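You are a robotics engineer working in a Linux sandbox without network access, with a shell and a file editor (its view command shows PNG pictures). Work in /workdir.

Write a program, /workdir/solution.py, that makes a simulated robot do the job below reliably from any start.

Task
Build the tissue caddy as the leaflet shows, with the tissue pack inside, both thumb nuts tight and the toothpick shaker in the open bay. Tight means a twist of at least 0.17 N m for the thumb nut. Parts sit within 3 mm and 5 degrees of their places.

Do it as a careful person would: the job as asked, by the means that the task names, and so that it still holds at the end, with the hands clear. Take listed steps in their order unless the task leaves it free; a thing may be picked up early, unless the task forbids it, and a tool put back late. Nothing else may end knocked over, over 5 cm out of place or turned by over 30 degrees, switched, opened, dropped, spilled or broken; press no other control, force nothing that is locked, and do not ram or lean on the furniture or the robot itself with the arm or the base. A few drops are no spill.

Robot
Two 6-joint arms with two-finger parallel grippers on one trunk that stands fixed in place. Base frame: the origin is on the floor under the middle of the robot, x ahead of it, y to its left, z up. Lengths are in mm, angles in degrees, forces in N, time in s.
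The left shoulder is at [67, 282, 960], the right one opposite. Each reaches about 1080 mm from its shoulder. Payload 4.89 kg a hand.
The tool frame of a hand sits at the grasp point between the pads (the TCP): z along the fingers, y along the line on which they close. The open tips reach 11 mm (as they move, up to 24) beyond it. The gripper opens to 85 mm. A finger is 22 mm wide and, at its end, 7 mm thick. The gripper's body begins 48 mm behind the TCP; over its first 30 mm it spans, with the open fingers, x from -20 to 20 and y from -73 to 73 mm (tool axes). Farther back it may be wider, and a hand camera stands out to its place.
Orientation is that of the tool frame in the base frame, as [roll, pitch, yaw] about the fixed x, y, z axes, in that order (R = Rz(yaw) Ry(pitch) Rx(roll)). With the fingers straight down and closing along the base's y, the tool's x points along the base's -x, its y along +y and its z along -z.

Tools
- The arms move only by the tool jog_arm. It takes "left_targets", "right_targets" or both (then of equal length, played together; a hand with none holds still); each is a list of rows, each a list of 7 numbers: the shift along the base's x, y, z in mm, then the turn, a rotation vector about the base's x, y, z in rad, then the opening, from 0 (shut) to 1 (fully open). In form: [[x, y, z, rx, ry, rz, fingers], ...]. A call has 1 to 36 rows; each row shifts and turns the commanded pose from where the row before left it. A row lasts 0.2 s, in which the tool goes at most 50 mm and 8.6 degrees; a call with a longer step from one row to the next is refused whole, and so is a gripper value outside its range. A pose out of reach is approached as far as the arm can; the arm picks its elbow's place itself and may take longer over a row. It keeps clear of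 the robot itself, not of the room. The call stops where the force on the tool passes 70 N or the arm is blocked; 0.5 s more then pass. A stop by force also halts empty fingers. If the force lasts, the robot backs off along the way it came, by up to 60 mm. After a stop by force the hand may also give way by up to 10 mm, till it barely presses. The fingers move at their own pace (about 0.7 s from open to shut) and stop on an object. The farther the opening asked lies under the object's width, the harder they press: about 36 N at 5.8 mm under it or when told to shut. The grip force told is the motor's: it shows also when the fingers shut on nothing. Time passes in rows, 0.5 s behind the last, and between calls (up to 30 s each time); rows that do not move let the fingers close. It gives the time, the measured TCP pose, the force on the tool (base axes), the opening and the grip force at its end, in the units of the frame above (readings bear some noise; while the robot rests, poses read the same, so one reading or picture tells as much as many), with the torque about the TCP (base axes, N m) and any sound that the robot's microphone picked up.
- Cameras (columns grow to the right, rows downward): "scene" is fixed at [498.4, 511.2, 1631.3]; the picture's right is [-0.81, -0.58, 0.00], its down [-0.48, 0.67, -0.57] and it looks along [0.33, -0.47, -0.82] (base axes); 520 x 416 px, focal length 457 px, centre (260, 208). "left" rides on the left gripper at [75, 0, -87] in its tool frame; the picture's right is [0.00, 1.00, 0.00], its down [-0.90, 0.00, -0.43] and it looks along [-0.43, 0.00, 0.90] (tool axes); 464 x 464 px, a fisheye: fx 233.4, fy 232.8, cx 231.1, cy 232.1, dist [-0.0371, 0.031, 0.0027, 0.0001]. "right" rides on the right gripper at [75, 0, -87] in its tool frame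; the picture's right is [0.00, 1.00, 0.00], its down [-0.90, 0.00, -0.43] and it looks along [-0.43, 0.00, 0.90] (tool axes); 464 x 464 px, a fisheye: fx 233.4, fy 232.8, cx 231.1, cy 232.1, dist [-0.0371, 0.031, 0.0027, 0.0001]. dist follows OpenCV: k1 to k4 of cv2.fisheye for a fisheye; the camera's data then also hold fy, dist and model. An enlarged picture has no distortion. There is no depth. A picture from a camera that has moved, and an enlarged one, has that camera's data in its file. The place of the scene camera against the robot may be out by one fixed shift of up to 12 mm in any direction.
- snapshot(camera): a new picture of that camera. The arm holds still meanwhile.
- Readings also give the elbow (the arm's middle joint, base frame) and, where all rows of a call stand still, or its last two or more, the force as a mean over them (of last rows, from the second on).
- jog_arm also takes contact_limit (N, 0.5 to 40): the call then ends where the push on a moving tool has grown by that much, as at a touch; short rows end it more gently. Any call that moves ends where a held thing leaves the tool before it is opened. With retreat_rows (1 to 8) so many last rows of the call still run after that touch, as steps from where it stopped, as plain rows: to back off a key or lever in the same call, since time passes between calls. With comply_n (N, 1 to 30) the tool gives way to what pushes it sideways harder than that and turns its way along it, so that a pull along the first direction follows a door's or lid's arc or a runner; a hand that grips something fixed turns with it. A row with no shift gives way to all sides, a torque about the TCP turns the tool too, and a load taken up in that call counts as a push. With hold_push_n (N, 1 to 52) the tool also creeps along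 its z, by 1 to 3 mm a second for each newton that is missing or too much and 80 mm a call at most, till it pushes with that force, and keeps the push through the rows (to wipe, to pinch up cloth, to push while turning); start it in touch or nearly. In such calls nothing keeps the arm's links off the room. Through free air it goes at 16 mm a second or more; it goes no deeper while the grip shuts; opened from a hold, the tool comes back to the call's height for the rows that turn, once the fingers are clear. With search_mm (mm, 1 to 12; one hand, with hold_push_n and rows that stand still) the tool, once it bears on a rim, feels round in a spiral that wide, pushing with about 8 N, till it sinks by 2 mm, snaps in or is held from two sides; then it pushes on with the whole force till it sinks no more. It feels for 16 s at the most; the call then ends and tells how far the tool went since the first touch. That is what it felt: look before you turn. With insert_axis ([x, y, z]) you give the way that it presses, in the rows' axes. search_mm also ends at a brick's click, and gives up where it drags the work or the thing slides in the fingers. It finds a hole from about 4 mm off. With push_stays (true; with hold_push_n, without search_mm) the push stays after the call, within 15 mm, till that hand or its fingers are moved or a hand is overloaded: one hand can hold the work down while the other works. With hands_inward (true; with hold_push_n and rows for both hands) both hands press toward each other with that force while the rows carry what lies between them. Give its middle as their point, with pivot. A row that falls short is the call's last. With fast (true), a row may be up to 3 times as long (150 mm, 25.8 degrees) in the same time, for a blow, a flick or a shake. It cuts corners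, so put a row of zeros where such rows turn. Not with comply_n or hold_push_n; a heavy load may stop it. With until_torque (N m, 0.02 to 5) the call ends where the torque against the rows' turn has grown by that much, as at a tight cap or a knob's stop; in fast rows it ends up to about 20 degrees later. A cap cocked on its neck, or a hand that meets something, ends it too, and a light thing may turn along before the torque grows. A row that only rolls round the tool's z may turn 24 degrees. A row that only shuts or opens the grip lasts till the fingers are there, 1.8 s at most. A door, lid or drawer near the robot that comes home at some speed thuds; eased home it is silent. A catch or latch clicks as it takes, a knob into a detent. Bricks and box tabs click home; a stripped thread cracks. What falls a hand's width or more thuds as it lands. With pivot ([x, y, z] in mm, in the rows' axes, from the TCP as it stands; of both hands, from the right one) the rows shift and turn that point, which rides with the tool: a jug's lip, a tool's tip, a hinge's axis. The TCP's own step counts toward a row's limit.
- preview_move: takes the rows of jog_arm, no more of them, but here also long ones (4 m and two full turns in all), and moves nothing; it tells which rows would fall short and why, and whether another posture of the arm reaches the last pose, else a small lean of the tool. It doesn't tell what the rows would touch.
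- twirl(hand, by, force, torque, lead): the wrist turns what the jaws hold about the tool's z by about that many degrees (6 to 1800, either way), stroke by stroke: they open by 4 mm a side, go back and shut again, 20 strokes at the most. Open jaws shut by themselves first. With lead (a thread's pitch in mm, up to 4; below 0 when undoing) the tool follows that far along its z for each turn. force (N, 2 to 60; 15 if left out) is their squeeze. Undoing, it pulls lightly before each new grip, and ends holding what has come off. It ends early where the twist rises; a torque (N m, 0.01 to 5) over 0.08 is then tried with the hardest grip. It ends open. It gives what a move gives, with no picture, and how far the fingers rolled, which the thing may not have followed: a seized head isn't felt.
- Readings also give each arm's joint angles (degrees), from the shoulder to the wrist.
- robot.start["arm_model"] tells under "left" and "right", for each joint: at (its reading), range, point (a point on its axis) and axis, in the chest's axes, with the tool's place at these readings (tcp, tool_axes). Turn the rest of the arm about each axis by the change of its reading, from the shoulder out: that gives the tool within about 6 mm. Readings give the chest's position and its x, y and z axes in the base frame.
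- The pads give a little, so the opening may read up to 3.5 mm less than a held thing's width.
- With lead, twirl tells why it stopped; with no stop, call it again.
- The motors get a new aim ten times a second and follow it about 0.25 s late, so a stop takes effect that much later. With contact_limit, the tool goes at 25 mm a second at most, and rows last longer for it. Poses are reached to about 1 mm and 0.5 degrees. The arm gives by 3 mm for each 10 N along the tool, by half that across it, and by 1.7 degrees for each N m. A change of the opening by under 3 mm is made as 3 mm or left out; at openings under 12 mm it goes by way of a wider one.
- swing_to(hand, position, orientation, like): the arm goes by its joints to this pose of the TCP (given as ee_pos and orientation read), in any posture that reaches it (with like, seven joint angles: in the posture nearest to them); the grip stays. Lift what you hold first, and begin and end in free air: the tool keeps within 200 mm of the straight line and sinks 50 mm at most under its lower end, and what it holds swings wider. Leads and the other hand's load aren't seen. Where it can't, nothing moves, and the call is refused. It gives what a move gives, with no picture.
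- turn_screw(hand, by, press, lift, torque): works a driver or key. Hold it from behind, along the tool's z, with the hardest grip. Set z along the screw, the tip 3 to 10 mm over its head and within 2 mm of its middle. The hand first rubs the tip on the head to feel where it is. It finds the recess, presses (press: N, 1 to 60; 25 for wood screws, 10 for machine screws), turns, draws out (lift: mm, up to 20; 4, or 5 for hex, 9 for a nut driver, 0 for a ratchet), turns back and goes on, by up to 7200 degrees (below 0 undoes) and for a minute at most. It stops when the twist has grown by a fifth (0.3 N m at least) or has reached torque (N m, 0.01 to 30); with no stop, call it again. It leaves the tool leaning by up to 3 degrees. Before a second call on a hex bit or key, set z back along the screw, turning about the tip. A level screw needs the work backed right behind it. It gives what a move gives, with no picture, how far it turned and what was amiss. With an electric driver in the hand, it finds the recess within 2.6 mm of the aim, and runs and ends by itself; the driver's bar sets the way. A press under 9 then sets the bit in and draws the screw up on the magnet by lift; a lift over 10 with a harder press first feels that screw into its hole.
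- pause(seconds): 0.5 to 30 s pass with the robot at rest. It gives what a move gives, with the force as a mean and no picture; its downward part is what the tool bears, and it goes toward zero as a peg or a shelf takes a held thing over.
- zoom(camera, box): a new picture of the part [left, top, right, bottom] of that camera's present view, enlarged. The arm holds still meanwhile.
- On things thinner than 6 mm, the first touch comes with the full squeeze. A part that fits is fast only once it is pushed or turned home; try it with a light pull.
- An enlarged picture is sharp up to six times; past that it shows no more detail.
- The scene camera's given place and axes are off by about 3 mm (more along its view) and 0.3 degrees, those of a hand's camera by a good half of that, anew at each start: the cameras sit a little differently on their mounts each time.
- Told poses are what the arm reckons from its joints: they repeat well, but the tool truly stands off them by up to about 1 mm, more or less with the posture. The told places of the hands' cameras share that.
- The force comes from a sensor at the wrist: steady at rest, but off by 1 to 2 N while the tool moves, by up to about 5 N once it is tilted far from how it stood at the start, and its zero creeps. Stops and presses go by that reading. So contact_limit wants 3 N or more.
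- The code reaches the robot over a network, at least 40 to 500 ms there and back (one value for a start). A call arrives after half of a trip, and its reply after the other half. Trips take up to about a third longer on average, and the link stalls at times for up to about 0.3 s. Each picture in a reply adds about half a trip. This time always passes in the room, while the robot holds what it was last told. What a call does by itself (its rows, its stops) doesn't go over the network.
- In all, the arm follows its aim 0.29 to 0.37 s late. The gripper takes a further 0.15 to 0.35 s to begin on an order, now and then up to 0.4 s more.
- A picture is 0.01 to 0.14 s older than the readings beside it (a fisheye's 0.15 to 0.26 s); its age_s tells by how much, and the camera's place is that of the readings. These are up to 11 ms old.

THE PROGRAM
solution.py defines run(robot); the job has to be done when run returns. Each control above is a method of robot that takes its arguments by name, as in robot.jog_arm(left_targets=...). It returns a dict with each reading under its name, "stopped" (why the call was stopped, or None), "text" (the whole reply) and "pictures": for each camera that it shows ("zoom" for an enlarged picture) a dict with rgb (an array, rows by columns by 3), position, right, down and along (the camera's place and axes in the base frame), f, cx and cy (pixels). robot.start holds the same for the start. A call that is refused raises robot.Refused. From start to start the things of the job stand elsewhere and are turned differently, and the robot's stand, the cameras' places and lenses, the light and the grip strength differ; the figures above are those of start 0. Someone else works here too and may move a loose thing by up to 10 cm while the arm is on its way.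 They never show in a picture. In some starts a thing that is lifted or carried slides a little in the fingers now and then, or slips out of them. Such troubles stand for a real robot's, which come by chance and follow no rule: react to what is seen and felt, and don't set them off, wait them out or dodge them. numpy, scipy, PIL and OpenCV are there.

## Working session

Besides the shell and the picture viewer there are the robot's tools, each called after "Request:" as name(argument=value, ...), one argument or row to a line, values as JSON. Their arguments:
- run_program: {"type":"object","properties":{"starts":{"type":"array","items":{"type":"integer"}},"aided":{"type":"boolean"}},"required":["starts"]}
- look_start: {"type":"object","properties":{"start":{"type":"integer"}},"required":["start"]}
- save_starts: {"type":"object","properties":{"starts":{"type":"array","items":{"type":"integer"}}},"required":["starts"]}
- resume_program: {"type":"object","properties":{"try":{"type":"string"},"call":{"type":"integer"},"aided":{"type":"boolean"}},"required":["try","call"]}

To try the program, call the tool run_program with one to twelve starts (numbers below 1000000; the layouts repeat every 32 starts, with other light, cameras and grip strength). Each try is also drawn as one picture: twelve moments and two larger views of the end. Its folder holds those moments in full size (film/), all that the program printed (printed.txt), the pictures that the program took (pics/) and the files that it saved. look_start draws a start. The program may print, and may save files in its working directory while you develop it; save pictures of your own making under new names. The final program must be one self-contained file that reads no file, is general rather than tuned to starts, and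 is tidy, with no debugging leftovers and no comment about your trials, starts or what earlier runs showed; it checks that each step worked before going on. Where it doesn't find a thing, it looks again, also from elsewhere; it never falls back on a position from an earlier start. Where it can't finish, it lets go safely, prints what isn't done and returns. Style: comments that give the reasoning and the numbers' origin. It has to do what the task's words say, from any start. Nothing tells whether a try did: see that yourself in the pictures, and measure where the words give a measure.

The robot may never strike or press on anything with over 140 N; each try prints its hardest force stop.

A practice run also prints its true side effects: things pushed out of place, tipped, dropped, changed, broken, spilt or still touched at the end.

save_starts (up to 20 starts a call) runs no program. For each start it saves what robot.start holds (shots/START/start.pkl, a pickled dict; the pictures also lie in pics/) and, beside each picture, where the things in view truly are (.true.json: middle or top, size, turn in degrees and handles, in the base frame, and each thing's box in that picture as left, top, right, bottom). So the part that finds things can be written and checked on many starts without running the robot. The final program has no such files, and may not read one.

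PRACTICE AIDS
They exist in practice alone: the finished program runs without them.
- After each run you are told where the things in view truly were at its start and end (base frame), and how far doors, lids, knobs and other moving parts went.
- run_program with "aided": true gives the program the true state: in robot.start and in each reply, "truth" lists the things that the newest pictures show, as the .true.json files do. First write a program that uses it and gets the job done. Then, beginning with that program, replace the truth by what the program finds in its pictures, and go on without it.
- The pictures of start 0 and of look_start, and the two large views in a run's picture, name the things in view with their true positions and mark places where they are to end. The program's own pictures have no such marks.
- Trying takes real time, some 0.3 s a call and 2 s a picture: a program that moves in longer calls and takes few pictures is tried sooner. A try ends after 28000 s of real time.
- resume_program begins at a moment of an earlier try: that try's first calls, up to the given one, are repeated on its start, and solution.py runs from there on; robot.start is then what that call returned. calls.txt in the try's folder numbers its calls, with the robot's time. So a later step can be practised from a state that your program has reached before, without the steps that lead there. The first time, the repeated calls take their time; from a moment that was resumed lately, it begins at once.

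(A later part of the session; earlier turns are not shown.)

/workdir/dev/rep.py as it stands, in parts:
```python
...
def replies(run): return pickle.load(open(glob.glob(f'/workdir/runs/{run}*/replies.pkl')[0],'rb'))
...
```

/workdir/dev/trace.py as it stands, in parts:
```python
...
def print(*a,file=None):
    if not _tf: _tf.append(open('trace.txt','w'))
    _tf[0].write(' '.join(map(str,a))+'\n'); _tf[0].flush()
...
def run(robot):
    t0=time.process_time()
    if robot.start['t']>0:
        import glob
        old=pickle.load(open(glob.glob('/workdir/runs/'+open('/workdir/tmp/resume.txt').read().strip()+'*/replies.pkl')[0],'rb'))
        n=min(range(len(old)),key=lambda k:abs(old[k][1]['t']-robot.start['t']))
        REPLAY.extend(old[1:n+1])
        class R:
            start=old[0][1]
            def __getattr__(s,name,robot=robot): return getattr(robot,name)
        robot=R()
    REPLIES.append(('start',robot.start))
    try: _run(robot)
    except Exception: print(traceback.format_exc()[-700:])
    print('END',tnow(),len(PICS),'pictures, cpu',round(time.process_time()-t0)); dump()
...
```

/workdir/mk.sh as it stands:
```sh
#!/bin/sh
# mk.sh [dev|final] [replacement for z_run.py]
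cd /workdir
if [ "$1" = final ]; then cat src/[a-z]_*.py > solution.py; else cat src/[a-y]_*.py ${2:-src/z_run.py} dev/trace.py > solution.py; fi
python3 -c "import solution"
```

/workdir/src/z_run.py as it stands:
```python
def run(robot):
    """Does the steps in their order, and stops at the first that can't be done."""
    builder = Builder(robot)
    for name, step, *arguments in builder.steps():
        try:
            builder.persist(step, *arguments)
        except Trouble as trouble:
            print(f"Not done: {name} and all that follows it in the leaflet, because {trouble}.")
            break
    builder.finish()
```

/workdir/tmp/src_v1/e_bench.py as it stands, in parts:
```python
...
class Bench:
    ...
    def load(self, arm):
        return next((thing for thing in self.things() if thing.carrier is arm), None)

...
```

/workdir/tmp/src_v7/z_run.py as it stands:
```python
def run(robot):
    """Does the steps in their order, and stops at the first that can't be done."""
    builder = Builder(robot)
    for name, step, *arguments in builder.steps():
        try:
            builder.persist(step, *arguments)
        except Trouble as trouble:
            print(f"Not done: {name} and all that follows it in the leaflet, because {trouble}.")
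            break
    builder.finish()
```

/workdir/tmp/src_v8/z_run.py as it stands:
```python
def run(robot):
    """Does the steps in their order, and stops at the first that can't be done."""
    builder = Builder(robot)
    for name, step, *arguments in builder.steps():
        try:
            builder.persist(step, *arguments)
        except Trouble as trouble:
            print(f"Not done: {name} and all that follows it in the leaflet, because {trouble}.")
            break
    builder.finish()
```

```bash
cd /workdir && sed -i "s/abs(old\[k\]\[1\]\['t'\]-robot.start/abs(old[k][1].get('t',-1e9)-robot.start/" dev/trace.py && ./mk.sh dev && python3 -c "
import pickle
o=pickle.load(open('runs/037_start271/replies.pkl','rb')); print(len(o)); print([(i,n,r.get('t')) for i,(n,r) in enumerate(o)][378:390]); print([(i,n) for i,(n,r) in enumerate(o) if 't' not in r][:10])"
```

```text
410
[(378, 'jog_arm', 1049.9), (379, 'twirl', 1116.2), (380, 'jog_arm', 1117.6), (381, 'jog_arm', 1119.0), (382, 'twirl', 1182.2), (383, 'jog_arm', 1183.6), (384, 'jog_arm', 1185.0), (385, 'twirl', 1214.0), (386, 'jog_arm', 1215.5), (387, 'jog_arm', 1216.8), (388, 'jog_arm', 1225.2), (389, 'zoom', None)]
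[(3, 'zoom'), (6, 'zoom'), (8, 'zoom'), (10, 'zoom'), (12, 'zoom'), (14, 'zoom'), (17, 'zoom'), (19, 'zoom'), (21, 'zoom'), (23, 'zoom')]
```

Request:
resume_program(
  try="runs/037_start271",
  call=385,
  aided=true,
)

```text
start 271: the program ran to its end; ended at 1335 s after 27 calls; force stops 0; side effects: none; picture: runs/044_start271/film.png
truly, at the start (base frame, mm): caddy frame middle [910.0, 27.0, 787.0], turned 97.0 degrees; cross panel middle [668.0, 215.0, 779.0], turned -32.0 degrees; cross panel middle [720.0, 296.0, 779.0], turned -32.0 degrees; cross panel middle [754.0, 350.0, 779.0], turned -32.0 degrees; long panel middle [771.0, 377.0, 779.0], turned -32.0 degrees; long panel middle [702.0, 269.0, 779.0], turned -32.0 degrees; short panel middle [685.0, 242.0, 779.0], turned -32.0 degrees; short panel middle [737.0, 323.0, 779.0], turned -32.0 degrees; tissue pack middle [758.0, -260.0, 765.0], turned 69.0 degrees; slotted lid middle [926.0, -218.0, 756.0], turned -121.0 degrees; toothpick shaker middle [719.0, -114.0, 783.0], turned 128.0 degrees; thumb nut middle [746.0, 63.0, 747.0], turned -89.0 degrees; thumb nut middle [788.0, 50.0, 747.0], turned 175.0 degrees; panel stand middle [720.0, 296.0, 753.0], turned -122.0 degrees
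truly, at the end (base frame, mm): caddy frame middle [790.0, 51.0, 787.0], turned 107.0 degrees; cross panel middle [777.0, 94.0, 787.0], turned 17.0 degrees; cross panel middle [822.0, -49.0, 787.0], turned 17.0 degrees; cross panel middle [759.0, 151.0, 787.0], turned 17.0 degrees; long panel middle [761.0, 10.0, 787.0], turned -73.0 degrees; long panel middle [837.0, 35.0, 787.0], turned -73.0 degrees; short panel middle [806.0, 134.0, 787.0], turned -73.0 degrees; short panel middle [730.0, 110.0, 787.0], turned -73.0 degrees; tissue pack middle [797.0, 22.0, 781.0], turned 108.0 degrees; slotted lid middle [800.0, 23.0, 822.0], turned -73.0 degrees; toothpick shaker middle [768.0, 124.0, 799.0], turned -133.0 degrees; thumb nut middle [738.0, 82.0, 833.0], turned -81.0 degrees; thumb nut middle [859.0, -37.0, 833.0], turned -178.0 degrees; panel stand middle [719.0, 296.0, 753.0], turned -122.0 degrees
```

```bash
cd /workdir && sed -n '/---- live/,$p' runs/044_start271/trace.txt | cut -c1-200 | head -40; ./mk.sh final && python3 dev/lint.py; awk 'length>119{print FILENAME": "FNR": "length}' src/*.py; wc solution.py
```

```text
---- live ----
    [385 1214s] twirl >> fingers rolled: 97.0 | strokes: 3 | stopped: it turns too hard, or the strokes slip, at about 0.19 N m
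  [386 1245s] opening 33.0 right [737.1, 81.5, 853.2] [-180.0, 0.5, 109.4] F [0.4, -0.3, -1.1] T [0.08, 0.09, -0.01] w 34.0 0.2
    [388 1274s] twirl >> fingers rolled: 101.0 | strokes: 3 | stopped: the twist at the wrist rose to the torque asked for
  [389 1276s] opening 33.0 right [737.9, 82.5, 853.2] [-179.8, 0.1, -113.9] F [0.5, -0.2, -1.0] T [0.08, 0.08, 0.0] w 34.8 0.1
[390 1278s] fit shaker 
[390 1278s] stand_up shaker
   grasp shaker   47.0   right [ 717.05 -114.1   817.92] (8.860264056478304, array([-0.,  0.,  0.])) goal (767.11,121.70,756.00) yaw 106.82 tilt 0.00
      best green103 p[99] 0.74 n40 d [ 1.36  0.39  0.58  0.   -0.03  1.29]
  [395 1293s] opening 33.0 right [718.8, -114.2, 818.4] [179.9, 0.1, -170.8] F [0.0, 0.5, -0.7] T [-0.02, 0.03, -0.01] w 39.2 20.2
      best green103 p[100] 0.64 n37 d [ 0.67  0.03  0.   -0.   -0.    0.48]
      best green103 p[102, 101] 0.89 n99 d [ 0.13 -1.53  1.63  0.    0.44  0.  ]
      fit walnut273 p[102, 101] 0.91 n332 d [ 2.54  1.78 -0.04  0.    0.09  0.66] [ 0.04 -0.22  1.75 -0.07  0.02  0.08]
      fit green103 p[102, 101] 0.96 n107 d [  0.02  -1.69 -13.48   0.     0.38   0.  ] 
   in hand [ 0.32 -1.11 79.58  0.09  0.51  0.34] frame (791.43,51.69,740.00) yaw 107.49 tilt 0.00
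   [404 1312s] settled [ 0.02 -0.41  0.59 -0.22  0.11  0.13]
  [405 1318s] lower right 32.0 -> 31.8 right [768.9, 123.2, 890.2] [179.7, 0.5, -72.3] F [0.6, -0.1, -1.3] T [0.04, 0.1, 0.01] w 39.2 20.1
    [406 1323s] jog_arm >> stopped in row 21 (right hand): TOUCH
  [406 1323s] lower right 62.2 -> 55.9 right [768.8, 123.1, 834.3] [179.8, 0.4, -72.3] F [0.4, -0.3, -0.8] T [0.07, 0.07, 0.0] w 39.2 20.2
      best walnut273 p[103] 0.97 n70 d [ 0.05  0.23  0.01 -0.   -0.   -0.18]
  [408 1326s] opening 47.0 right [768.8, 123.1, 834.3] [179.7, 0.4, -72.3] F [0.4, -0.3, -1.2] T [0.07, 0.09, -0.01] w 47.2 0.0
      best white59 p[104] 0.76 n44 d [ 0.64  1.41  0.01 -0.    0.   -1.12]
   MISFIT shaker [ 1.15 -1.04  0.  ]
END [412 1334s] 105 pictures, cpu 37
unused run 1952
no doc gripper_shape 8
no doc __init__ 12
no doc __init__ 11
no doc __init__ 14
no doc __init__ 22
no doc misses 8
no doc choose 8
  1961  12907 104321 solution.py
```

```bash
cd /workdir && cat src/a_geometry.py src/c_vision.py
```

```text
"""Builds the tissue caddy that the leaflet shows.

The leaflet's order is: three cross panels into the frame's grooves, the tissue pack, two long and
two short panels, the lid, both thumb nuts, and the shaker into the open bay.

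Things are found by colour and measured by fitting their known shapes to the hand cameras' pictures.
The frame is first slid to where both hands reach it. Each part is then measured over its seat by
both hands, lowered till it touches, and looked at once more. After any mishap the hands get clear,
what may have moved or fallen is looked for, and the step is tried again.
"""
import dataclasses
import functools
import math
import re

import cv2
import numpy as np
from scipy.ndimage import gaussian_filter, gaussian_filter1d, map_coordinates
from scipy.optimize import least_squares
from scipy.sparse import csr_matrix
from scipy.sparse.csgraph import dijkstra
from scipy.spatial import ConvexHull
from scipy.spatial.transform import Rotation

# --------------------------------------------------------------------------------------------
# Poses are 4 x 4 matrices; lengths are in mm and angles in degrees.
# --------------------------------------------------------------------------------------------

X, Y, Z = np.eye(3)
inv = np.linalg.inv


class Trouble(Exception):
    """A step didn't work; the text says which."""


def unit(v):
    return v / np.maximum(np.linalg.norm(v, axis=-1, keepdims=True), 1e-12)


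def dots(a, b):
    return (a * b).sum(-1)


def wrap(angle):
    return (angle + 180) % 360 - 180


def shift(x=0.0, y=0.0, z=0.0):
    pose = np.eye(4)
    pose[:3, 3] = x, y, z
    return pose


def turn(vector):
    """The turn about a vector, by its length."""
    pose = np.eye(4)
    pose[:3, :3] = cv2.Rodrigues(np.radians(np.asarray(vector, float)))[0]
    return pose


def place(x, y, z, yaw=0.0):
    return shift(x, y, z) @ turn(Z * yaw)


def nudge(step):
    """The pose of six numbers: a shift and a turn vector."""
    return shift(*step[:3]) @ turn(step[3:])


def steps_of(pose):
    """The six numbers of a pose, as nudge takes them."""
    return np.r_[pose[:3, 3], Rotation.from_matrix(pose[:3, :3]).as_rotvec(degrees=True)]


def carry(pose, points):
    return np.asarray(points, float) @ pose[:3, :3].T + pose[:3, 3]


def yaw_of(pose):
    return math.degrees(math.atan2(pose[1, 0], pose[0, 0]))


def level_place(pose):
    return np.r_[pose[:2, 3], yaw_of(pose)]


def either_way(pose):
    return [pose, pose @ turn(Z * 180)]


def any_way(pose):
    return [pose @ turn(Z * yaw) for yaw in range(0, 360, 30)]


def heading(yaw):
    return turn(Z * yaw)[:3, 0]


def angle_between(a, b):
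    return math.degrees(math.acos(np.clip(unit(a) @ unit(b), -1, 1)))


def aligning(a, b):
    """The least turn that takes one direction to another."""
    return turn(unit(np.cross(a, b)) * angle_between(a, b))


def distance(a, b):
    return float(np.linalg.norm(a[:3, 3] - b[:3, 3]))


DOWN = turn(Y * 180)  # fingers straight down, closing along y, the camera on the -x side


def hand_pose(position, yaw=0.0, lean=(0.0, 0.0, 0.0)):
    """Fingers down, turned by yaw and then leaned by a level turn vector."""
    return shift(*position) @ turn(lean) @ turn(Z * yaw) @ DOWN


def yaw_and_lean(pose):
    """Undoes hand_pose."""
    axis = np.cross(-Z, pose[:3, 2])
    lean = unit(axis) * angle_between(-Z, pose[:3, 2])
    return yaw_of(turn(-lean) @ pose @ DOWN), lean


class Piece:
    """A convex solid: the hull of some corners, swollen by a rounding radius."""

    def __init__(self, corners, colour=None, radius=0.0):
        self.corners, self.colour, self.radius = np.asarray(corners, float), colour, radius
        self.hull = ConvexHull(self.corners)
        self.planes = np.unique(self.hull.equations.round(5), axis=0) - [0, 0, 0, radius]

    def edge_samples(self, pitch):
        """Points on the edges, each with the edge's direction and its two faces' normals."""
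        normals, samples = self.hull.equations[:, :3], []
        for face, others in enumerate(self.hull.neighbors):
            for k, other in enumerate(others):
                if other > face and normals[face] @ normals[other] < 0.9999:
                    a, b = self.corners[np.delete(self.hull.simplices[face], k)]
                    count = max(1, round(np.linalg.norm(b - a) / pitch))
                    samples += [(a + (b - a) * (i + 0.5) / count, unit(b - a),
                                 normals[face], normals[other]) for i in range(count)]
        return np.array(samples)

    def entry(self, origin, rays):
        """At which multiple of each ray the solid begins; inf for rays that miss it."""
        slope = rays @ self.planes[:, :3].T
        slope[np.abs(slope) < 1e-9] = 1e-9
        at = -(self.planes[:, :3] @ origin + self.planes[:, 3]) / slope
        first = np.where(slope < 0, at, -np.inf).max(-1)
        last = np.where(slope > 0, at, np.inf).min(-1)
        return np.where((first < last) & (last > 0), first, np.inf)

    def gap(self, points):
        """A lower bound on the points' distances from the solid; below 0 inside it."""
        return (points @ self.planes[:, :3].T + self.planes[:, 3]).max(-1)


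def block(xs, ys, zs, colour=None, radius=0.0):
    spans = [(min(span) + radius, max(span) - radius) for span in (xs, ys, zs)]
    return Piece([(x, y, z) for x in spans[0] for y in spans[1] for z in spans[2]], colour, radius)


def lathe(profile, colour=None, at=(0.0, 0.0), sides=24):
    """A round solid about an upright axis, from (radius, height) pairs."""
    angles = np.arange(sides) * 2 * np.pi / sides
    return Piece([(at[0] + r * math.cos(a), at[1] + r * math.sin(a), z)
                  for r, z in profile for a in angles], colour)


class Shape:
    """A thing made of convex pieces, with samples on the edges of those that have a colour."""

    def __init__(self, pieces, pitch=4.0):
        self.pieces = pieces
        self.corners = np.concatenate([piece.corners for piece in pieces])
        self.swell = np.concatenate([[piece.radius] * len(piece.corners) for piece in pieces])
        self.skin = np.concatenate([self.corners] + [piece.edge_samples(9)[:, 0] for piece in pieces])
        self.middle = (self.corners.min(0) + self.corners.max(0)) / 2
        self.size = np.linalg.norm(np.ptp(self.corners, axis=0))
        sampled = {k: piece.edge_samples(pitch) for k, piece in enumerate(pieces) if piece.colour}
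        self.colour = pieces[min(sampled)].colour if sampled else None
        if sampled:
            self.edges = np.concatenate(list(sampled.values()))
            self.owners = np.concatenate([[k] * len(edges) for k, edges in sampled.items()])
            self.radii = np.array([pieces[k].radius for k in self.owners])

    def span(self, direction):
        """Where the shape begins and ends along one of its own directions."""
        along = self.corners @ direction
        return np.array([(along - self.swell).min(), (along + self.swell).max()])

    def entries(self, pose, origin, rays):
        origin, rays = carry(inv(pose), origin), rays @ pose[:3, :3]
        return np.array([piece.entry(origin, rays) for piece in self.pieces])

    def gap(self, pose, points):
        points = carry(inv(pose), points)
        return np.min([piece.gap(points) for piece in self.pieces], axis=0)


def obscured(eye, points, others, colour=None):
    """Which points lie behind one of the others, given as (shape, pose), or before one of this colour."""
    hit = np.zeros(points.shape[:-1], bool)
    for shape, pose in others:
        hit |= shape.entries(pose, eye, points - eye).min(0) < (np.inf if colour and shape.colour == colour else 1)
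    return hit


def clearance(shape, pose, others, enough=30.0):
    """The least gap between a shape and the others, given as (shape, pose); enough at the most."""
    points, least = carry(pose, shape.skin), enough
    low, high = points.min(0) - enough, points.max(0) + enough
    for other, at in others:
        theirs = carry(at, other.skin)
        if (theirs.max(0) > low).all() and (theirs.min(0) < high).all():
            least = min(least, other.gap(at, points).min(), shape.gap(pose, theirs).min())
    return least


# --------------------------------------------------------------------------------------------
# Seeing: colours, and outlines of known shapes
# --------------------------------------------------------------------------------------------

# Each colour's first and last hue (the angle of log red/green against log green/blue, with the
# table as white) and its least strength. The limits lie midway between the measured colours.
HUES = {"walnut": (15, 53, 0.10), "pine": (53, 70, 0.17), "brass": (68, 105, 0.45),
        "dull brass": (62, 110, 0.2), "green": (112, 168, 0.12), "blue": (195, 250, 0.06)}


def ramp(value, start, end):
    return np.clip((value - start) / (end - start), 0, 1)


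def log_colour(rgb):
    return np.log(rgb.astype(np.float32) + 4)


class Picture:
    """An undistorted picture with its camera's pose and the solids that may hide things in it."""

    def __init__(self, data, white, mount=np.eye(4), blockers=()):
        self.rgb, self.f = data["rgb"], data["f"]
        self.centre = np.array([data["cx"], data["cy"]]) - 0.5  # told from the pixels' corner
        self.size = np.array(self.rgb.shape[1::-1])
        self.told = shift(*data["position"])
        axes = np.column_stack([data["right"], data["down"], data["along"]])
        self.told[:3, :3] = Rotation.from_matrix(axes).as_matrix()
        self.pose = self.told @ mount
        self.blockers = list(blockers)
        # Dividing by the table's colour takes out the camera's cast and the light's strength.
        self.logs = log_colour(cv2.GaussianBlur(self.rgb.astype(np.float32), (0, 0), 0.7)) - white
        self.masks = {}

    @property
    def eye(self):
        return self.pose[:3, 3]

    def pixels(self, points):
        local = (points - self.eye) @ self.pose[:3, :3]
        return self.centre + self.f * local[..., :2] / np.maximum(local[..., 2:], 1.0)

    def rays(self, pixels):
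        flat = (np.asarray(pixels, float) - self.centre) / self.f
        return np.concatenate([flat, np.ones_like(flat[..., :1])], -1) @ self.pose[:3, :3].T

    def on_level(self, pixels, height):
        rays = self.rays(pixels)
        return self.eye + rays * (height - self.eye[2]) / rays[..., 2:]

    def holds(self, pixels, margin=1):
        return ((pixels >= margin) & (pixels <= self.size - 1 - margin)).all(-1)

    def mask(self, colour):
        """How well each pixel fits a part's colour, from 0 to 1."""
        if colour not in self.masks:
            red, green, blue = np.moveaxis(self.logs, -1, 0)
            strength = np.hypot(red - green, green - blue)
            if colour == "rack":  # it is black, but its panels hide much of that
                fit = np.maximum(ramp(green, -0.8, -1.2) * ramp(strength, 0.36, 0.24), self.mask("pine"))
            elif colour == "white":
                fit = ramp(green, -1.0, -0.7) * ramp(strength, 0.16, 0.10)
            else:
                first, last, weakest = HUES[colour]
                hue = np.degrees(np.arctan2(green - blue, red - green)) % 360
                if colour == "blue":  # shadows are faintly blue too, but they aren't bright
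                    weakest = weakest + 0.12 * ramp(green, -0.05, -0.3)
                fit = ramp(hue, first - 3, first + 3) * ramp(hue, last + 3, last - 3)
                fit *= ramp(strength, 0.7 * weakest, 1.3 * weakest) * ramp(green, -2.6, -2.2)
            self.masks[colour] = fit.astype(np.float32)
        return self.masks[colour]

    def read(self, image, pixels):
        return map_coordinates(image, [pixels[..., 1], pixels[..., 0]], order=1, mode="nearest")

    def hidden(self, points, others=(), colour=None):
        return obscured(self.eye, points, self.blockers + list(others), colour)

    def outline(self, shape, pose, others, width):
        """The shape's outline where it is in clear view for width pixels on both sides.

        Gives the points (in the shape's frame), their pixels and their outward normals."""
        eye = carry(inv(pose), self.eye)
        points, along, face_a, face_b = np.moveaxis(shape.edges, 1, 0)
        rays = points - eye
        keep = (dots(rays, face_a) < 0) != (dots(rays, face_b) < 0)
        out = unit(np.cross(rays[keep], along[keep]))
        out *= np.sign(dots(out, (face_a + face_b)[keep]))[:, None]
        points = points[keep] + out * shape.radii[keep, None]
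        pixel = np.linalg.norm(points - eye, axis=1, keepdims=True) / self.f
        world, world_out = carry(pose, points), out @ pose[:3, :3].T * pixel
        pixels = self.pixels(world)
        tangent = unit(self.pixels(carry(pose, points + along[keep] * 0.1)) - pixels)
        normals = tangent[:, ::-1] * [1, -1]
        normals *= np.sign(dots(normals, self.pixels(world + world_out) - pixels))[:, None]
        good = self.holds(pixels, width + 2) & ((world - self.eye) @ self.pose[:3, 2] > 20)
        for step in (-width, 1, width):
            beside = world + world_out * step
            good &= ~self.hidden(beside, others, shape.colour)
            if step > 0:
                entries = shape.entries(pose, self.eye, beside - self.eye)
                entries[shape.owners[keep], np.arange(len(beside))] = np.inf  # no piece hides itself
                good &= np.isinf(entries).all(0)
        return points[good], pixels[good], normals[good]

    def match_edges(self, shape, pose, others, width):
        """Finds the true edge within width pixels of each outline point.

        Gives the points that have one, the edge's pixels and normals, and the number tried."""
        points, pixels, normals = self.outline(shape, pose, others, min(width, 5))
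        if not len(points):
            return points, pixels, normals, 0
        offsets = np.arange(-width - 3, width + 3.1, 0.5)
        lines = pixels[:, None] + offsets[:, None] * normals[:, None]
        sideways = normals[:, None, ::-1] * [1, -1]
        # The colour mask tells which edge is the part's own: its colour inside, none outside.
        fit = sum(self.read(self.mask(shape.colour), lines + k * sideways) for k in (-1, 0, 1)) / 3
        drop = np.zeros_like(fit)
        drop[:, 6:-6] = (fit[:, :-12] + fit[:, 2:-10] - fit[:, 10:-2] - fit[:, 12:]) / 2
        # The plain picture's steepest step there tells where it is to a fraction of a pixel.
        slope = np.linalg.norm([
            gaussian_filter1d(sum(self.read(plane, lines + k * sideways) for k in (-1, 0, 1)), 1.6, order=1)
            for plane in np.moveaxis(self.rgb.astype(np.float32), -1, 0)], axis=0)
        peaks = (slope >= np.roll(slope, 1, 1)) & (slope >= np.roll(slope, -1, 1)) & (drop > 0.45)
        merit = peaks * drop * np.sqrt(slope) * (1 - 0.5 * np.abs(offsets) / width)
        rows, best = np.arange(len(points)), merit.argmax(1).clip(1, len(offsets) - 2)
        before, top, after = (slope[rows, best + k] for k in (-1, 0, 1))
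        found = offsets[best] + 0.25 * (before - after) / np.minimum(before - 2 * top + after, -1e-6)
        good = merit[rows, best] > 0
        return points[good], (pixels + found[:, None] * normals)[good], normals[good], len(points)


# How loose each of a pose's six numbers is: at rest on the table, on a known level, and fallen.
ON_TABLE, ON_LEVEL, ANY_WAY = (30, 30, 0.7, 0.1, 0.1, 30), (10, 10, 0.05, 0.02, 0.02, 5), (30, 30, 10, 15, 15, 30)


class Fit:
    """A shape to be fitted: a guess of its pose and how loose that is, along and about some axes.

    Once fitted it has a pose, and the count and share of its outline points on true edges."""

    def __init__(self, shape, guess, loose=ON_TABLE, axes=None):
        self.shape, self.pose, self.loose = shape, guess, np.asarray(loose, float)
        self.axes = shift(*guess[:3, 3]) if axes is None else axes
        self.local = inv(self.axes) @ guess
        self.count, self.share = 0, 0.0

    def posed(self, step):
        return self.axes @ nudge(step) @ self.local


def fit_outlines(fits, pictures, others=(), widths=(14, 7, 3, 2), shaky=(), shake=(1,) * 6):
    """Moves shapes till their outlines lie on the pictures' edges, searching ever more narrowly.

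    The pictures in shaky share an error in their camera's pose, as loose as shake. It is fitted
    along with the shapes and returned."""
    loose = np.concatenate([fit.loose for fit in fits] + [shake])
    steps, cameras = np.zeros(len(loose)), {picture: picture.pose for picture in shaky}
    for width in widths:
        matches = [[picture.match_edges(fit.shape, fit.pose, list(others) + [
            (other.shape, other.pose) for other in fits if other is not fit], width)
            for picture in pictures] for fit in fits]

        def misses(steps):
            correction, found = nudge(steps[-6:]), []
            for picture in shaky:
                picture.pose = cameras[picture] @ correction
            for fit, step, matched in zip(fits, steps.reshape(-1, 6), matches):
                fit.pose = fit.posed(step)
                found.append(np.concatenate([dots(picture.pixels(carry(fit.pose, points)) - pixels, normals)
                                             for picture, (points, pixels, normals, _) in zip(pictures, matched)]))
            return found

        def weighed(steps):
            # Far misses are other things' edges and count little. Neighbouring points share
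            # their errors, so the guess is weighed as if a point were good to one pixel only.
            scale, miss = 0.2 + width / 6, np.concatenate(misses(steps))
            return np.r_[np.sign(miss) * scale * np.sqrt(np.log1p((miss / scale) ** 2)), steps / loose]

        steps = least_squares(weighed, steps, x_scale=np.minimum(loose, 1), max_nfev=20).x
        for fit, miss, matched in zip(fits, misses(steps), matches):
            fit.count = int((np.abs(miss) < 1.3).sum())
            fit.share = fit.count / max(sum(match[3] for match in matched), 1)
    return nudge(steps[-6:])


def best_fit(shape, guesses, loose, pictures, others, widths, axes=None):
    """Fits a shape from each of several guesses, and gives the fit that explains the most edges."""
    fits = [Fit(shape, guess, loose, axes) for guess in guesses]
    for fit in fits:
        fit_outlines([fit], pictures, others, widths)
    return max(fits, key=lambda fit: fit.count * fit.share)


def table_grid(xs, ys, level, cell):
    return np.stack(np.meshgrid(np.arange(*xs, cell), np.arange(*ys, cell), [level], indexing="ij"), -1)[:, :, 0]


def candidates(shape, rest, yaws, picture, others, area):
    """Where a picture shows something of a shape's colour and silhouette: (score, pose) pairs.

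    rest is the shape's pose when it rests at x = y = 0; area gives the spans of x and y to search."""
    corners = carry(rest, np.concatenate([piece.corners for piece in shape.pieces if piece.colour]))
    size, level = np.linalg.norm(np.ptp(corners, axis=0)), corners[:, 2].min() + 0.3 * np.ptp(corners[:, 2])
    cell = max(2.0, size / 55)
    grid = table_grid(*area, level, cell)
    pixels = picture.pixels(grid)
    flat = (picture.read(picture.mask(shape.colour), pixels) * picture.holds(pixels)).astype(np.float32)
    spots = flat > 0.1
    flat[spots] *= ~picture.hidden(grid[spots], others)
    _, _, boxes, middles = cv2.connectedComponentsWithStats((flat > 0.5).astype(np.uint8))
    half, found = int(size / cell), []
    padded = cv2.copyMakeBorder(flat, *[half] * 4, cv2.BORDER_CONSTANT)
    for (left, top, width, height, cells), middle in zip(boxes[1:], middles[1:]):
        if cells * cell ** 2 < 0.015 * size ** 2:
            continue
        # Perspective leans a silhouette, so it is drawn for the place of this very patch.
        here = grid[round(middle[1]), round(middle[0]), :2]
        window = padded[top:top + height + 2 * half, left:left + width + 2 * half]
        scored = []
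        for yaw in yaws:
            kernel = np.zeros((2 * half + 1,) * 2, np.uint8)
            for piece in sorted(shape.pieces, key=lambda piece: not piece.colour):
                seen = picture.on_level(picture.pixels(carry(place(*here, 0, yaw) @ rest, piece.corners)), level)
                polygon = cv2.convexHull(np.int32(((seen[:, :2] - here)[:, ::-1] / cell + half) * 8))
                cv2.fillConvexPoly(kernel, polygon, 1 if piece.colour else 2, shift=3)
            inside, around = kernel == 1, (cv2.dilate(kernel, np.ones((7, 7))) > 0) & (kernel == 0)
            weights = (inside / max(inside.sum(), 1) - around / around.sum()).astype(np.float32)
            _, score, _, (column, row) = cv2.minMaxLoc(cv2.matchTemplate(window, weights, cv2.TM_CCORR))
            scored.append((score, place(*grid[top + row, left + column, :2], 0, yaw) @ rest))
        # The best of each half turn goes on: a frame looks much the same from either end.
        for part in (scored[:30], scored[30:]):
            found += sorted(part, key=lambda pair: -pair[0])[:1]
    return found


def locate(shape, rests, pictures, others, area):
    """Every place where the pictures show the shape, as Fits, the most convincing first."""
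    fits = []
    for rest, yaws in rests:
        guesses = [guess for picture in pictures for guess in candidates(shape, rest, yaws, picture, others, area)]
        for score, guess in sorted(guesses, key=lambda pair: -pair[0])[:6]:
            if score > 0.25:
                fit = Fit(shape, guess)
                fit_outlines([fit], pictures, others, (8, 4, 2))
                fit.score = score
                if fit.share > (0.3 if score > 0.65 else 0.4) and fit.count >= 10:  # a clear silhouette counts, too
                    fits.append(fit)
    return sorted(fits, key=lambda fit: -fit.share - fit.score)


def right_way_round(shape, pose, pictures):
    """Checks what an outline leaves open: which end of a nut, the shaker or the pack is its top."""
    def brightness(points, channel=1):
        return np.array([picture.read(picture.logs[..., channel], picture.pixels(points)) for picture in pictures])

    if shape is PACK:  # its top has a white band, and its underside is 0.4 more blue than red
        votes = 0
        for side in (-1, 1):
            band = carry(pose, [(x, 0, PACK_HEIGHT * (side > 0)) for x in range(-30, 31, 10)])
            facing = np.array([side * pose[:3, 2] @ unit(picture.eye - band[3]) for picture in pictures])
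            blue = np.median(brightness(band, 2) - brightness(band, 0), axis=1)
            votes += side * np.maximum(facing - 0.15, 0) @ np.sign(0.17 - blue)
        return votes >= 0
    if shape is NUT_BODY and abs(pose[2, 2]) > 0.9:
        face = carry(pose, shape.middle) + table_grid((-6, 7), (-6, 7), NUT_HEIGHT / 2, 1).reshape(-1, 3)
        # The top's brightness varies by 0.1 at the most, that of the boss with its hole by 0.22 or more.
        return (brightness(face).std(axis=1).mean() < 0.16) == (pose[2, 2] > 0)
    if shape is SHAKER and abs(pose[2, 2]) < 0.5:  # its white cap is brighter than the shadow at its foot
        at_cap, past_foot = brightness(carry(pose, [Z * 77, Z * -9]) + Z * 17).mean(axis=0)
        return at_cap > past_foot
    return True


def sort_panels(rack, pictures):
    """Tells the panels in a rack apart by how far their pine reaches from the middle.

    Gives their kinds, their slots and a Fit of them all together, which has the rack's pose."""
    def pine(pose, xs):  # pine in every view of a point means that a panel fills it
        points = carry(pose, [(side * x, 0, z) for side in (-1, 1) for x in xs for z in (35, 45, 55)])
        return np.mean(np.min([p.read(p.mask("pine"), p.pixels(points)) for p in pictures], axis=0))

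    def filled(pose):
        return sum(pine(pose @ slot, (5, 20)) - pine(pose @ slot @ shift(y=y), (5, 20)) / 2
                   for slot in RACK_SLOTS for y in (-10, 10))

    # The rack's ends are mostly hidden, so the panels tell where it is along its length.
    rack = best_fit(FULL_RACK, [rack], ON_TABLE, pictures, (), (14, 7, 3, 2)).pose
    rack = max((rack @ shift(y=y) for y in range(-48, 49)), key=filled)
    slots = sorted(RACK_SLOTS, key=lambda slot: pine(rack @ slot, (45, 55, 65)))
    slots = sorted(slots[:5], key=lambda slot: pine(rack @ slot, (29, 31, 33))) + slots[5:]
    kinds = ["short"] * 2 + ["cross"] * 3 + ["long"] * 2
    pieces = [Piece(carry(slot, PANELS[kind].corners), "pine", 0.6) for kind, slot in zip(kinds, slots)]
    panels = Shape(pieces + [Piece(piece.corners) for piece in RACK.pieces])
    return kinds, slots, best_fit(panels, [rack], ON_TABLE, pictures, (), (8, 4, 3))


def table_white(data):
    """The table's colour in a picture from above: most of the work area is bare."""
    picture = Picture(data, 0.0)
    pixels = picture.pixels(table_grid((680, 960), (-450, 450), TABLE, 8))
    pixels = pixels[picture.holds(pixels)].astype(int)
    return np.median(picture.logs[pixels[:, 1], pixels[:, 0]], axis=0)


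def table_edges(pictures):
    """The x of the table's front, and the y of its right and left ends: it is brighter than what lies beyond."""
    def steepest(spans, axis, inward):
        grid, rises = table_grid(*spans, TABLE, 2), 0
        for picture in pictures:
            pixels = picture.pixels(grid)
            rise = gaussian_filter1d(picture.read(picture.logs[..., 1], pixels), 1.5, axis=axis, order=1)
            rises += np.clip(inward * rise, 0, 0.05) * picture.holds(pixels)
        return spans[axis][0] + 2.0 * rises.sum(1 - axis).argmax()

    ends = [steepest(((700, 1000), (-780, -500)), 1, 1), steepest(((700, 1000), (440, 720)), 1, -1)]
    return steepest(((520, 720), (-400, 400)), 0, 1), np.array(ends)


def find_leaflet(pictures, others):
    """The leaflet's pose, or None: it shows as a wide patch that is warmer than the table."""
    cell, half = 4.0, 62
    grid = table_grid((920, 1240), (-640, 640), TABLE, cell)
    votes = np.zeros(grid.shape[:2], np.float32)
    for picture in pictures:
        pixels = picture.pixels(grid)
        warmth = picture.read(gaussian_filter(picture.logs[..., 0] - picture.logs[..., 2], 1), pixels)
        # The paper is 0.11 warmer; in shadow the table is colder and in full light a little warmer.
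        votes += (2 * ramp(warmth, 0.04, 0.09) - 1) * (picture.holds(pixels) & ~picture.hidden(grid, others))
    votes = cv2.copyMakeBorder(votes.clip(-1, 1), half, half, 0, 0, cv2.BORDER_CONSTANT)
    around = table_grid((-half, half + 1), (-half, half + 1), 0, 1) * cell
    best, pose = 0.9, None
    for yaw in np.arange(-24, 24.1, 1.5):
        back, along, _ = np.moveaxis(carry(place(0, 0, 0, -yaw), around), -1, 0)
        sheet = (back > 0) & (back < 50) & (np.abs(along) < 210)
        bare = (back > -24) & (back < 50) & (np.abs(along) < 235) & ~sheet
        scores = cv2.matchTemplate(votes, np.float32(sheet / sheet.sum() - bare / bare.sum()), cv2.TM_CCORR)
        _, score, _, (column, row) = cv2.minMaxLoc(scores)
        if score > best:
            best, pose = score, place(*grid[row, column + half], yaw)
    return pose
```

```bash
cd /workdir && cat src/e_bench.py
```

```text
# --------------------------------------------------------------------------------------------
# The things on the table, and keeping track of them
# --------------------------------------------------------------------------------------------

ONE_WAY, HALF_TURN, FULL_TURN = range(1), range(0, 180, 6), range(0, 360, 6)


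def over_table(shape, pose):
    return pose[2, 3] + shape.span(pose[2, :3])[0] - TABLE


def on_table(pose):
    return place(*pose[:2, 3], TABLE, yaw_of(pose))


def laid(shape, pose, up, spot):
    """The pose, turned till the shape's direction up is upright and moved to a spot on the table."""
    pose = aligning(pose[:3, :3] @ up, Z) @ pose
    return shift(*(spot[:2] - carry(pose, shape.middle)[:2]), -over_table(shape, pose)) @ pose


@dataclasses.dataclass(eq=False)
class Thing:
    """A thing, how it is handled, and where it is: free, or on a carrier (a hand or a thing)."""

    name: str
    shape: Shape
    yaws: range = ONE_WAY  # the turns that a search tries; just one for a round thing
    levels: tuple = (0,)  # how high over the table its underside may rest
    falls: tuple = ()  # the turn vectors that lay it down, in the ways that it can lie
    grips: list = ()  # where the fingertips may end, each with the hand's yaw
    width: float = 0.0  # between the pads
    opening: float = 0.0  # of the jaws that come for it
    release: float = 0.0  # the opening that lets it go in the caddy, where room is short
    play: tuple = (10, 1, 10, 0.02, 10, 0.02)  # in the pads it can slide and swing, but only in their plane
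    limits: tuple = (1, 1, 2, 1, 1, 1)  # how exactly it is lined up: a third of its clearance or so
    short_of: float = 0.0  # how far above its seat it is let go
    slack: float = 3.0  # how far from its seat it may seem to be: more if its outline is vague
    top: Shape = None  # what shows of it in its seat, where that isn't its shape
    body: Shape = None  # what shows of it when it may have fallen, likewise
    carrier: object = None
    local: np.ndarray = None  # its pose on the carrier; None till it is found
    origin: np.ndarray = None  # where it was last picked up
    seat: np.ndarray = None  # where on the frame it is bound for
    watched_from: tuple = ()  # the hand poses from which it was measured over that seat
    misses: int = 0  # how often it has been tried beside that measure

    @property
    def pose(self):
        return self.local if self.carrier is None else self.carrier.pose @ self.local

    @property
    def middle(self):
        return carry(self.pose, self.shape.middle)

    @property
    def round(self):
        return self.yaws == ONE_WAY

    @property
    def up(self):
        """Which of its own directions points up, in the rest that is nearest to its pose."""
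        up = self.pose[2, :3]
        if self.round and abs(up[2]) < 0.9:
            return up
        axis = np.abs(up).argmax()
        return np.eye(3)[axis] * np.sign(up[axis])

    @property
    def fallen(self):
        return self.up[2] < 1

    def points(self):
        return carry(self.pose, self.shape.corners)

    def rests(self, level, fallen=True):
        """Its poses at rest over x = y = 0, each with the turns about the vertical to try."""
        ways = [(np.zeros(3), self.yaws)]
        ways += [(fall, ONE_WAY if self.round and 180 in fall else FULL_TURN) for fall in self.falls if fallen]
        return [(shift(z=level) @ laid(self.shape, turn(fall), turn(fall)[2, :3], np.zeros(2)), yaws)
                for fall, yaws in ways]

    def lookalikes(self):
        """The poses at rest that distant pictures can't tell from its present one."""
        shape, poses = self.body or self.shape, []
        height = over_table(shape, self.pose)
        if not self.round:  # the pack's section is nearly square
            rolled = [self.pose @ shift(*shape.middle) @ turn(X * roll) @ shift(*-shape.middle)
                      for roll in range(0, 360, 90)]
            return [shift(z=height - over_table(shape, pose)) @ pose for pose in rolled]
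        coloured = (shape.edges[:, 0].min(0) + shape.edges[:, 0].max(0)) / 2  # this much has been found
        for rest, yaws in self.rests(min(self.levels, key=lambda level: abs(level - height))):
            for yaw in range(0, 360, 360 if yaws == ONE_WAY else 45):
                pose = turn(Z * (math.degrees(math.atan2(*self.pose[1::-1, 2])) + yaw)) @ rest
                poses.append(shift(*(carry(self.pose, coloured) - carry(pose, coloured))[:2]) @ pose)
        return poses

    def put_at(self, pose, carrier=None):
        self.carrier, self.local = carrier, pose if carrier is None else inv(carrier.pose) @ pose

    def seen_at(self, pose):
        """Takes over a fitted pose, less the small errors in height and tilt of a thing at rest."""
        self.put_at(pose, self.carrier)
        if self.carrier is None and angle_between(pose[2, :3], self.up) < 2:
            for level in self.levels:
                if abs(over_table(self.shape, pose) - level) < 3:
                    self.local = shift(z=level) @ laid(self.shape, pose, self.up, self.middle)


def both_ways(point):
    """A grip with the camera on either side."""
    return [(point, 0), (point, 180)]


def all_ways(height):
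    return [((0, 0, height), yaw) for yaw in range(0, 360, 15)]


def new_panel(kind):
    """A panel that is gripped by its faces, at the middle of its top edge."""
    # Neighbours in the rack stand 27 mm apart, which leaves room for jaws opened to 19 mm. Beside
    # the pack there is no room for a finger to open, so a long panel is let go with the tips 5 mm
    # above the pack and slides the last 14 mm alone. The grooves leave 0.7 mm across and 1.3 mm along.
    depth, short_of = (20, 14) if kind == "long" else (25, 0)
    yaw_limit = min(0.28, math.degrees(0.36 / PANEL_LENGTHS[kind]))
    return Thing(f"{kind} panel", PANELS[kind], HALF_TURN, falls=(X * 90,),
                 grips=both_ways((0, 0, PANEL_HEIGHT - depth)), width=5, opening=19, release=14,
                 play=(10, 0.3, 10, 0.02, 10, 0.1), limits=(0.3, 0.18, 1, 0.22, 0.3, yaw_limit), short_of=short_of)


class Bench:
    """The two arms and what they know of the table."""

    def __init__(self, robot):
        self.link = Link(robot)
        self.arms = [Arm(self.link, "left"), Arm(self.link, "right")]
        posts = [((x, y, RIM - 26), yaw) for x in POST_XS for y in (-POST_Y, POST_Y) for yaw in range(0, 360, 90)]
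        self.frame = Thing("frame", FRAME, FULL_TURN, (2,), grips=posts, width=16, opening=36)
        self.rack = Thing("rack", FULL_RACK, range(-90, 90, 6))
        # The lid is wider than the jaws open: one finger goes into its slot. Only on its stand is
        # there room for the fingertips to reach past it.
        strips = [grip for y in (32, -32) for z in (-8, 1.6) for grip in both_ways((0, y, z))]
        self.lid = Thing("lid", LID, HALF_TURN, (LID_REST, 0), grips=strips, width=36, opening=52, release=46,
                         play=(10, 1, 4, 1, 6, 0.3), limits=(0.4, 0.4, 1, 0.4, 0.4, 0.25), slack=5)
        self.pack = Thing("tissue pack", PACK, HALF_TURN, falls=(X * 90, Y * 90), grips=both_ways((0, 0, 22)),
                          width=56, opening=74, release=66, limits=(0.6, 0.6, 1, 0.6, 0.6, 1), slack=6)
        self.shaker = Thing("shaker", SHAKER, falls=(Y * 89,), grips=all_ways(56) + all_ways(70), width=40,
                            opening=56, release=47, limits=(0.5, 0.5, 1, 0.4, 0.4, 5), slack=6, top=SHAKER_CAP)
        # A nut may land on the table, the frame's base, the pack or the lid.
        self.nuts = [Thing("thumb nut", NUT, levels=(0, FLOOR, FLOOR + PACK_HEIGHT, RIM + LID_THICKNESS),
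                           falls=(Y * 44, Y * 84, Y * 180), grips=all_ways(2), width=23, opening=38, release=33,
                           limits=(0.3, 0.3, 1, 0.4, 0.4, 5), body=NUT_BODY) for _ in STUDS]
        self.leaflet, self.stand = Thing("leaflet", LEAFLET), Thing("lid's stand", LID_STAND)
        self.panels = []
        self.edge, self.ends = None, None  # the x of the table's front, and the y of its right and left ends
        self.doubted = set()  # the things to look for after a mishap

    def things(self):
        return [self.frame, self.rack, self.lid, self.pack, self.shaker, *self.nuts,
                *self.panels, self.leaflet, self.stand]

    def solids(self, *skipped):
        return [(thing.shape, thing.pose) for thing in self.things()
                if thing.local is not None and thing not in skipped]

    def carried(self, carrier):
        return [thing for thing in self.things() if thing.carrier is carrier]

    def other(self, arm):
        return self.arms[arm is self.arms[0]]

    def nearer_arm(self, point):
        return max(self.arms, key=lambda arm: arm.side * point[1])

    def viewer(self, point):
        """The empty hand that is best placed to look at a point, with the other out of its way."""
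        arm = self.nearer_arm(point)
        arm = self.other(arm) if self.carried(arm) else arm
        self.park(self.other(arm))
        return arm

    def photograph(self, arm, points, margin=8):
        return arm.photograph(points, [self.other(arm).solid()], margin)

    def travel(self, arm, goal, rest=1):
        """Goes to a pose by way of a height at which hand and load clear every thing."""
        start, loads = arm.pose, self.carried(arm)
        below = np.concatenate([gripper(arm.width).corners] + [
            carry(shift(z=SLIDE) @ load.local, load.shape.corners) for load in loads])
        hang = max(-(below @ pose[2, :3]).min() for pose in (start, goal))
        tops = [carry(pose, shape.corners)[:, 2].max() for shape, pose in self.solids(self.leaflet, *loads)
                if over_table(shape, pose) < 60]
        height = max([TABLE + FLOOR + SHAKER_HEIGHT] + tops) + (5 if loads else 12) + hang
        vias = [shift(z=height - pose[2, 3]) @ pose for pose in (start, goal) if pose[2, 3] < height - 1]
        # A thing that can roll would go a long way if it fell at speed.
        arm.expect(arm.move(*vias, goal, speed=24 if any(load.round for load in loads) else 42, rest=rest))

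    def park(self, arm):
        """Out of the other arm's way: short of the table, unless there is a load that could drop."""
        goal = hand_pose((self.edge + 110, arm.side * 420, 980) if self.carried(arm) else (520, arm.side * 400, 1000))
        if distance(arm.pose, goal) > 5:
            self.travel(arm, goal, rest=0)

    def view(self, arm, pose, points):
        """A picture of some points from an empty hand, taken as near to a pose as it gets."""
        if arm.pose[2, 3] > TABLE + 170:  # lower down, opening fingers could touch something
            arm.opening = 85
        self.travel(arm, arm.drawn_in(pose), rest=2)
        return self.photograph(arm, points)

    def overview(self, attempt):
        """A picture of each half of the table; later attempts look from other places."""
        x, y, lean = ((755, 210, 7), (690, 110, 18), (800, 330, 5), (800, 110, 0))[attempt]
        return [self.view(self.viewer((x, side * y)), hand_pose((x, side * y, 1110), 0, -Y * lean),
                          [(i, side * j, TABLE) for i in (570, 1060) for j in (-90, 510)]) for side in (1, -1)]

    def look_around(self, point, reach):
        """Pictures from two sides of all that lies within some reach of a point on the table."""
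        arm, point = self.viewer(point), np.r_[point[:2], TABLE + 30]
        corners = [point + (i, j, 0) for i in (-reach, reach) for j in (-reach, reach)]
        bearing = arm.posture(hand_pose(point))[2]
        return [self.view(arm, view_pose(point, bearing + 180 + side, 62, 200 + reach / 2), corners)
                for side in (-55, 55)]

    def search(self, thing, pictures, fallen=True):
        """Looks for a thing at rest, away from where the others are known to be."""
        contents, shape = self.carried(thing), fallen and thing.body or thing.shape
        others = self.solids(thing, self.stand, *contents)
        if contents:
            shape = Shape(shape.pieces + [Piece(carry(part.local, piece.corners)) for part in contents
                                          for piece in part.shape.pieces])
        rests = [rest for level in thing.levels[:None if fallen else 1] for rest in thing.rests(level, fallen)]
        for fit in locate(shape, rests, pictures, others, ((self.edge + 4, 1120), self.ends + [6, -6])):
            gap = clearance(thing.shape, fit.pose, others)
            if gap > -6 and (gap < 3 or over_table(thing.shape, fit.pose) < thing.levels[0] + 4):  # it can't float
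                thing.carrier = None
                thing.seen_at(fit.pose)
                return True
        return False

    def survey(self):
        """Finds the table's edges and every thing on it."""
        for attempt in range(4):
            pictures = self.overview(attempt)
            if not attempt:
                self.edge, self.ends = table_edges(pictures)
                # A wall stands 110 mm beyond the right end, and the forearm is 60 mm in radius.
                self.arms[1].least_y = self.ends[0] - 20
            for thing in (self.frame, self.lid, self.rack, self.leaflet, self.pack, self.shaker, *self.nuts):
                if thing is self.leaflet:  # its drawings of the small parts must not be taken for them
                    thing.put_at(find_leaflet(pictures, self.solids(thing)))
                elif thing.local is None:
                    self.search(thing, pictures, fallen=False)
            if self.lid.local is not None:
                self.stand.put_at(self.lid.pose @ shift(z=-LID_REST))
            missing = [thing.name for thing in self.things() if thing.local is None and thing is not self.leaflet]
            if not missing:
                return
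        raise Trouble("not found: " + ", ".join(missing))

    def read_rack(self):
        """Finds which panel stands in which slot."""
        arm = self.viewer(self.rack.middle)
        azimuth = 180 + (yaw_of(self.rack.pose) + 90) % 180 - 90
        pictures = [self.view(arm, view_pose(carry(self.rack.pose, (0, y, 40)), azimuth, 72, 270),
                              carry(self.rack.pose, FULL_RACK.corners * [1.7, 1, 1])) for y in (-55, 55)]
        kinds, slots, fit = sort_panels(self.rack.pose, pictures)
        if fit.share < 0.7:  # a panel of the wrong kind leaves its ends without edges
            self.doubted.add(self.rack)
            raise Trouble("the panels in the rack can't be made out")
        self.rack.put_at(on_table(fit.pose))  # two views from above tell heights poorly
        self.rack.shape, self.panels = RACK, [new_panel(kind) for kind in kinds]
        for panel, slot in zip(self.panels, slots):
            panel.put_at(self.rack.pose @ slot, self.rack)

    def calibrate(self):
        """Finds each camera's true seat on its hand from four views of the frame."""
        for arm in self.arms[::-1]:
            self.park(self.other(arm))
            middle = carry(self.frame.pose, (0, 0, 30))
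            bearing = arm.posture(hand_pose(middle))[2]
            pictures = [self.view(arm, view_pose(middle, bearing + 180 + side, 70, span), self.frame.points())
                        for side, span in ((-90, 210), (0, 210), (0, 380), (90, 210))]
            # From afar the frame looks much the same from either end; here its middle posts tell.
            guess = best_fit(FRAME, either_way(self.frame.pose), ON_TABLE, pictures, self.solids(self.frame), (14, 5))
            fit = Fit(FRAME, on_table(guess.pose), (30, 30, 0.3, 0.1, 0.1, 30))
            error = (2, 2, 3, 0.2, 0.2, 0.2)  # the told seat is out by about this much
            mount = fit_outlines([fit], pictures, self.solids(self.frame), shaky=pictures, shake=error)
            if fit.share < 0.7:
                raise Trouble("the frame can't be measured")
            arm.mount = arm.mount @ mount
            self.frame.seen_at(fit.pose)

    def look_at(self, thing, arm, shape=None, loose=ON_TABLE, widths=(24, 12, 5, 2)):
        """Fits a resting thing to one close picture; gives False if it isn't where it was."""
        picture = self.photograph(arm, thing.points(), margin=14)
        shape = shape or (thing.fallen and thing.body) or thing.shape
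        fit = best_fit(shape, [thing.pose], loose, [picture], self.solids(thing), widths)
        if fit.share < 0.45 or fit.count < 10:
            return False
        if thing.round and abs(thing.up[2]) == 1:  # it has no turn of its own
            fit.pose[:3, :3] = thing.pose[:3, :3]
        thing.seen_at(fit.pose)
        return True

    def recognise(self, thing, pictures):
        """Tries where a thing was last, where it was taken from and where it was bound for."""
        guesses = [(thing.body or thing.shape, pose) for pose in (thing.pose, thing.origin) if pose is not None]
        if thing.seat is not None:
            guesses.append((thing.top or thing.shape, self.frame.pose @ thing.seat))
        fits, may_tilt = [], thing not in (self.frame, self.rack)
        # A free pose always fits a little better, so a thing counts as level unless that is plainly wrong.
        for loose, trust in [(ON_TABLE, 1.0)] + [(ANY_WAY, 0.6)] * may_tilt:
            for shape, guess in guesses:
                fit = best_fit(shape, [guess], loose, pictures, self.solids(thing), (14, 7, 3, 2))
                if fit.share > 0.5 and fit.count >= 20:
                    fits.append((fit.count * fit.share * trust, fit))
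        if not fits:
            return False
        fit = max(fits, key=lambda pair: pair[0])[1]
        if distance(fit.pose, thing.pose) > 8:
            thing.carrier = None
        thing.seen_at(fit.pose)
        if may_tilt and clearance(thing.shape, thing.pose, self.solids(thing)) > 4:  # nothing props it up
            rest = laid(thing.shape, thing.pose, thing.up, thing.middle)
            fit = best_fit(fit.shape, [rest], ON_TABLE, pictures, self.solids(thing), (14, 7, 3, 2))
            thing.seen_at(fit.pose)
        return fit.share > 0.5

    def hidden_share(self, thing, pose, *more):
        """How much of a thing can't be made out from the camera of a hand at this pose."""
        eye, points = carry(pose, CAMERA_ON_HAND[:3, 3]), carry(thing.pose, thing.shape.skin)
        return obscured(eye, points, self.solids(thing) + list(more), thing.shape.colour).mean()

    def close_views(self, thing):
        """Three close pictures of a thing, from sides as far apart as reach and sight allow."""
        arm, options, pictures = self.viewer(thing.middle), [], []
        for azimuth in range(0, 360, 30):
            for elevation in (55, 75):
                pose = arm.drawn_in(view_pose(thing.middle, azimuth, elevation, 290))
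                if arm.reaches(pose, 2) and clearance(gripper(85), pose, self.solids()) > 20:
                    cost = 2 * self.hidden_share(thing, pose) + elevation / 100
                    options.append((cost, unit(carry(pose, CAMERA_ON_HAND[:3, 3]) - thing.middle), pose))
        for _ in range(3 if options else 0):
            _, side, pose = min(options, key=lambda option: option[0])
            options = [(cost + 3 * max(0, side @ other - 0.5), other, at) for cost, other, at in options]
            pictures.append(self.view(arm, pose, thing.points()))
        return pictures

    def examine(self, thing):
        """Tells from close pictures how a round thing or the pack has come to rest."""
        shape, pictures = thing.body or thing.shape, self.close_views(thing)
        fits = [best_fit(shape, [guess], ON_TABLE, pictures, self.solids(thing), (20, 10, 5, 3))
                for guess in thing.lookalikes()]
        fits = [fit for fit in fits if fit.share > 0.35 and right_way_round(shape, fit.pose, pictures)]
        if fits:
            thing.seen_at(max(fits, key=lambda fit: fit.count * fit.share).pose)
        return bool(fits)

    def find_again(self, thing):
        """Looks for a thing that may have been moved or have fallen: nearby, then everywhere."""
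        reach = 110 + thing.shape.size / 2  # somebody may move a thing by up to 100 mm
        plain = not (thing.round or thing is self.pack)
        for attempt in range(5):
            pictures = self.overview(attempt - 1) if attempt else self.look_around(thing.middle, reach)
            for find in (self.search,) if attempt else (self.recognise, self.search):
                if find(thing, pictures) and (plain or self.near_seat(thing) or self.examine(thing)):
                    return
        raise Trouble(f"the {thing.name} is lost")

    def near_seat(self, thing):
        """Within 10 mm, a nut is on its stud and the shaker or pack in its bay: there is no room beside them."""
        return thing.seat is not None and distance(thing.pose, self.frame.pose @ thing.seat) < 10
```

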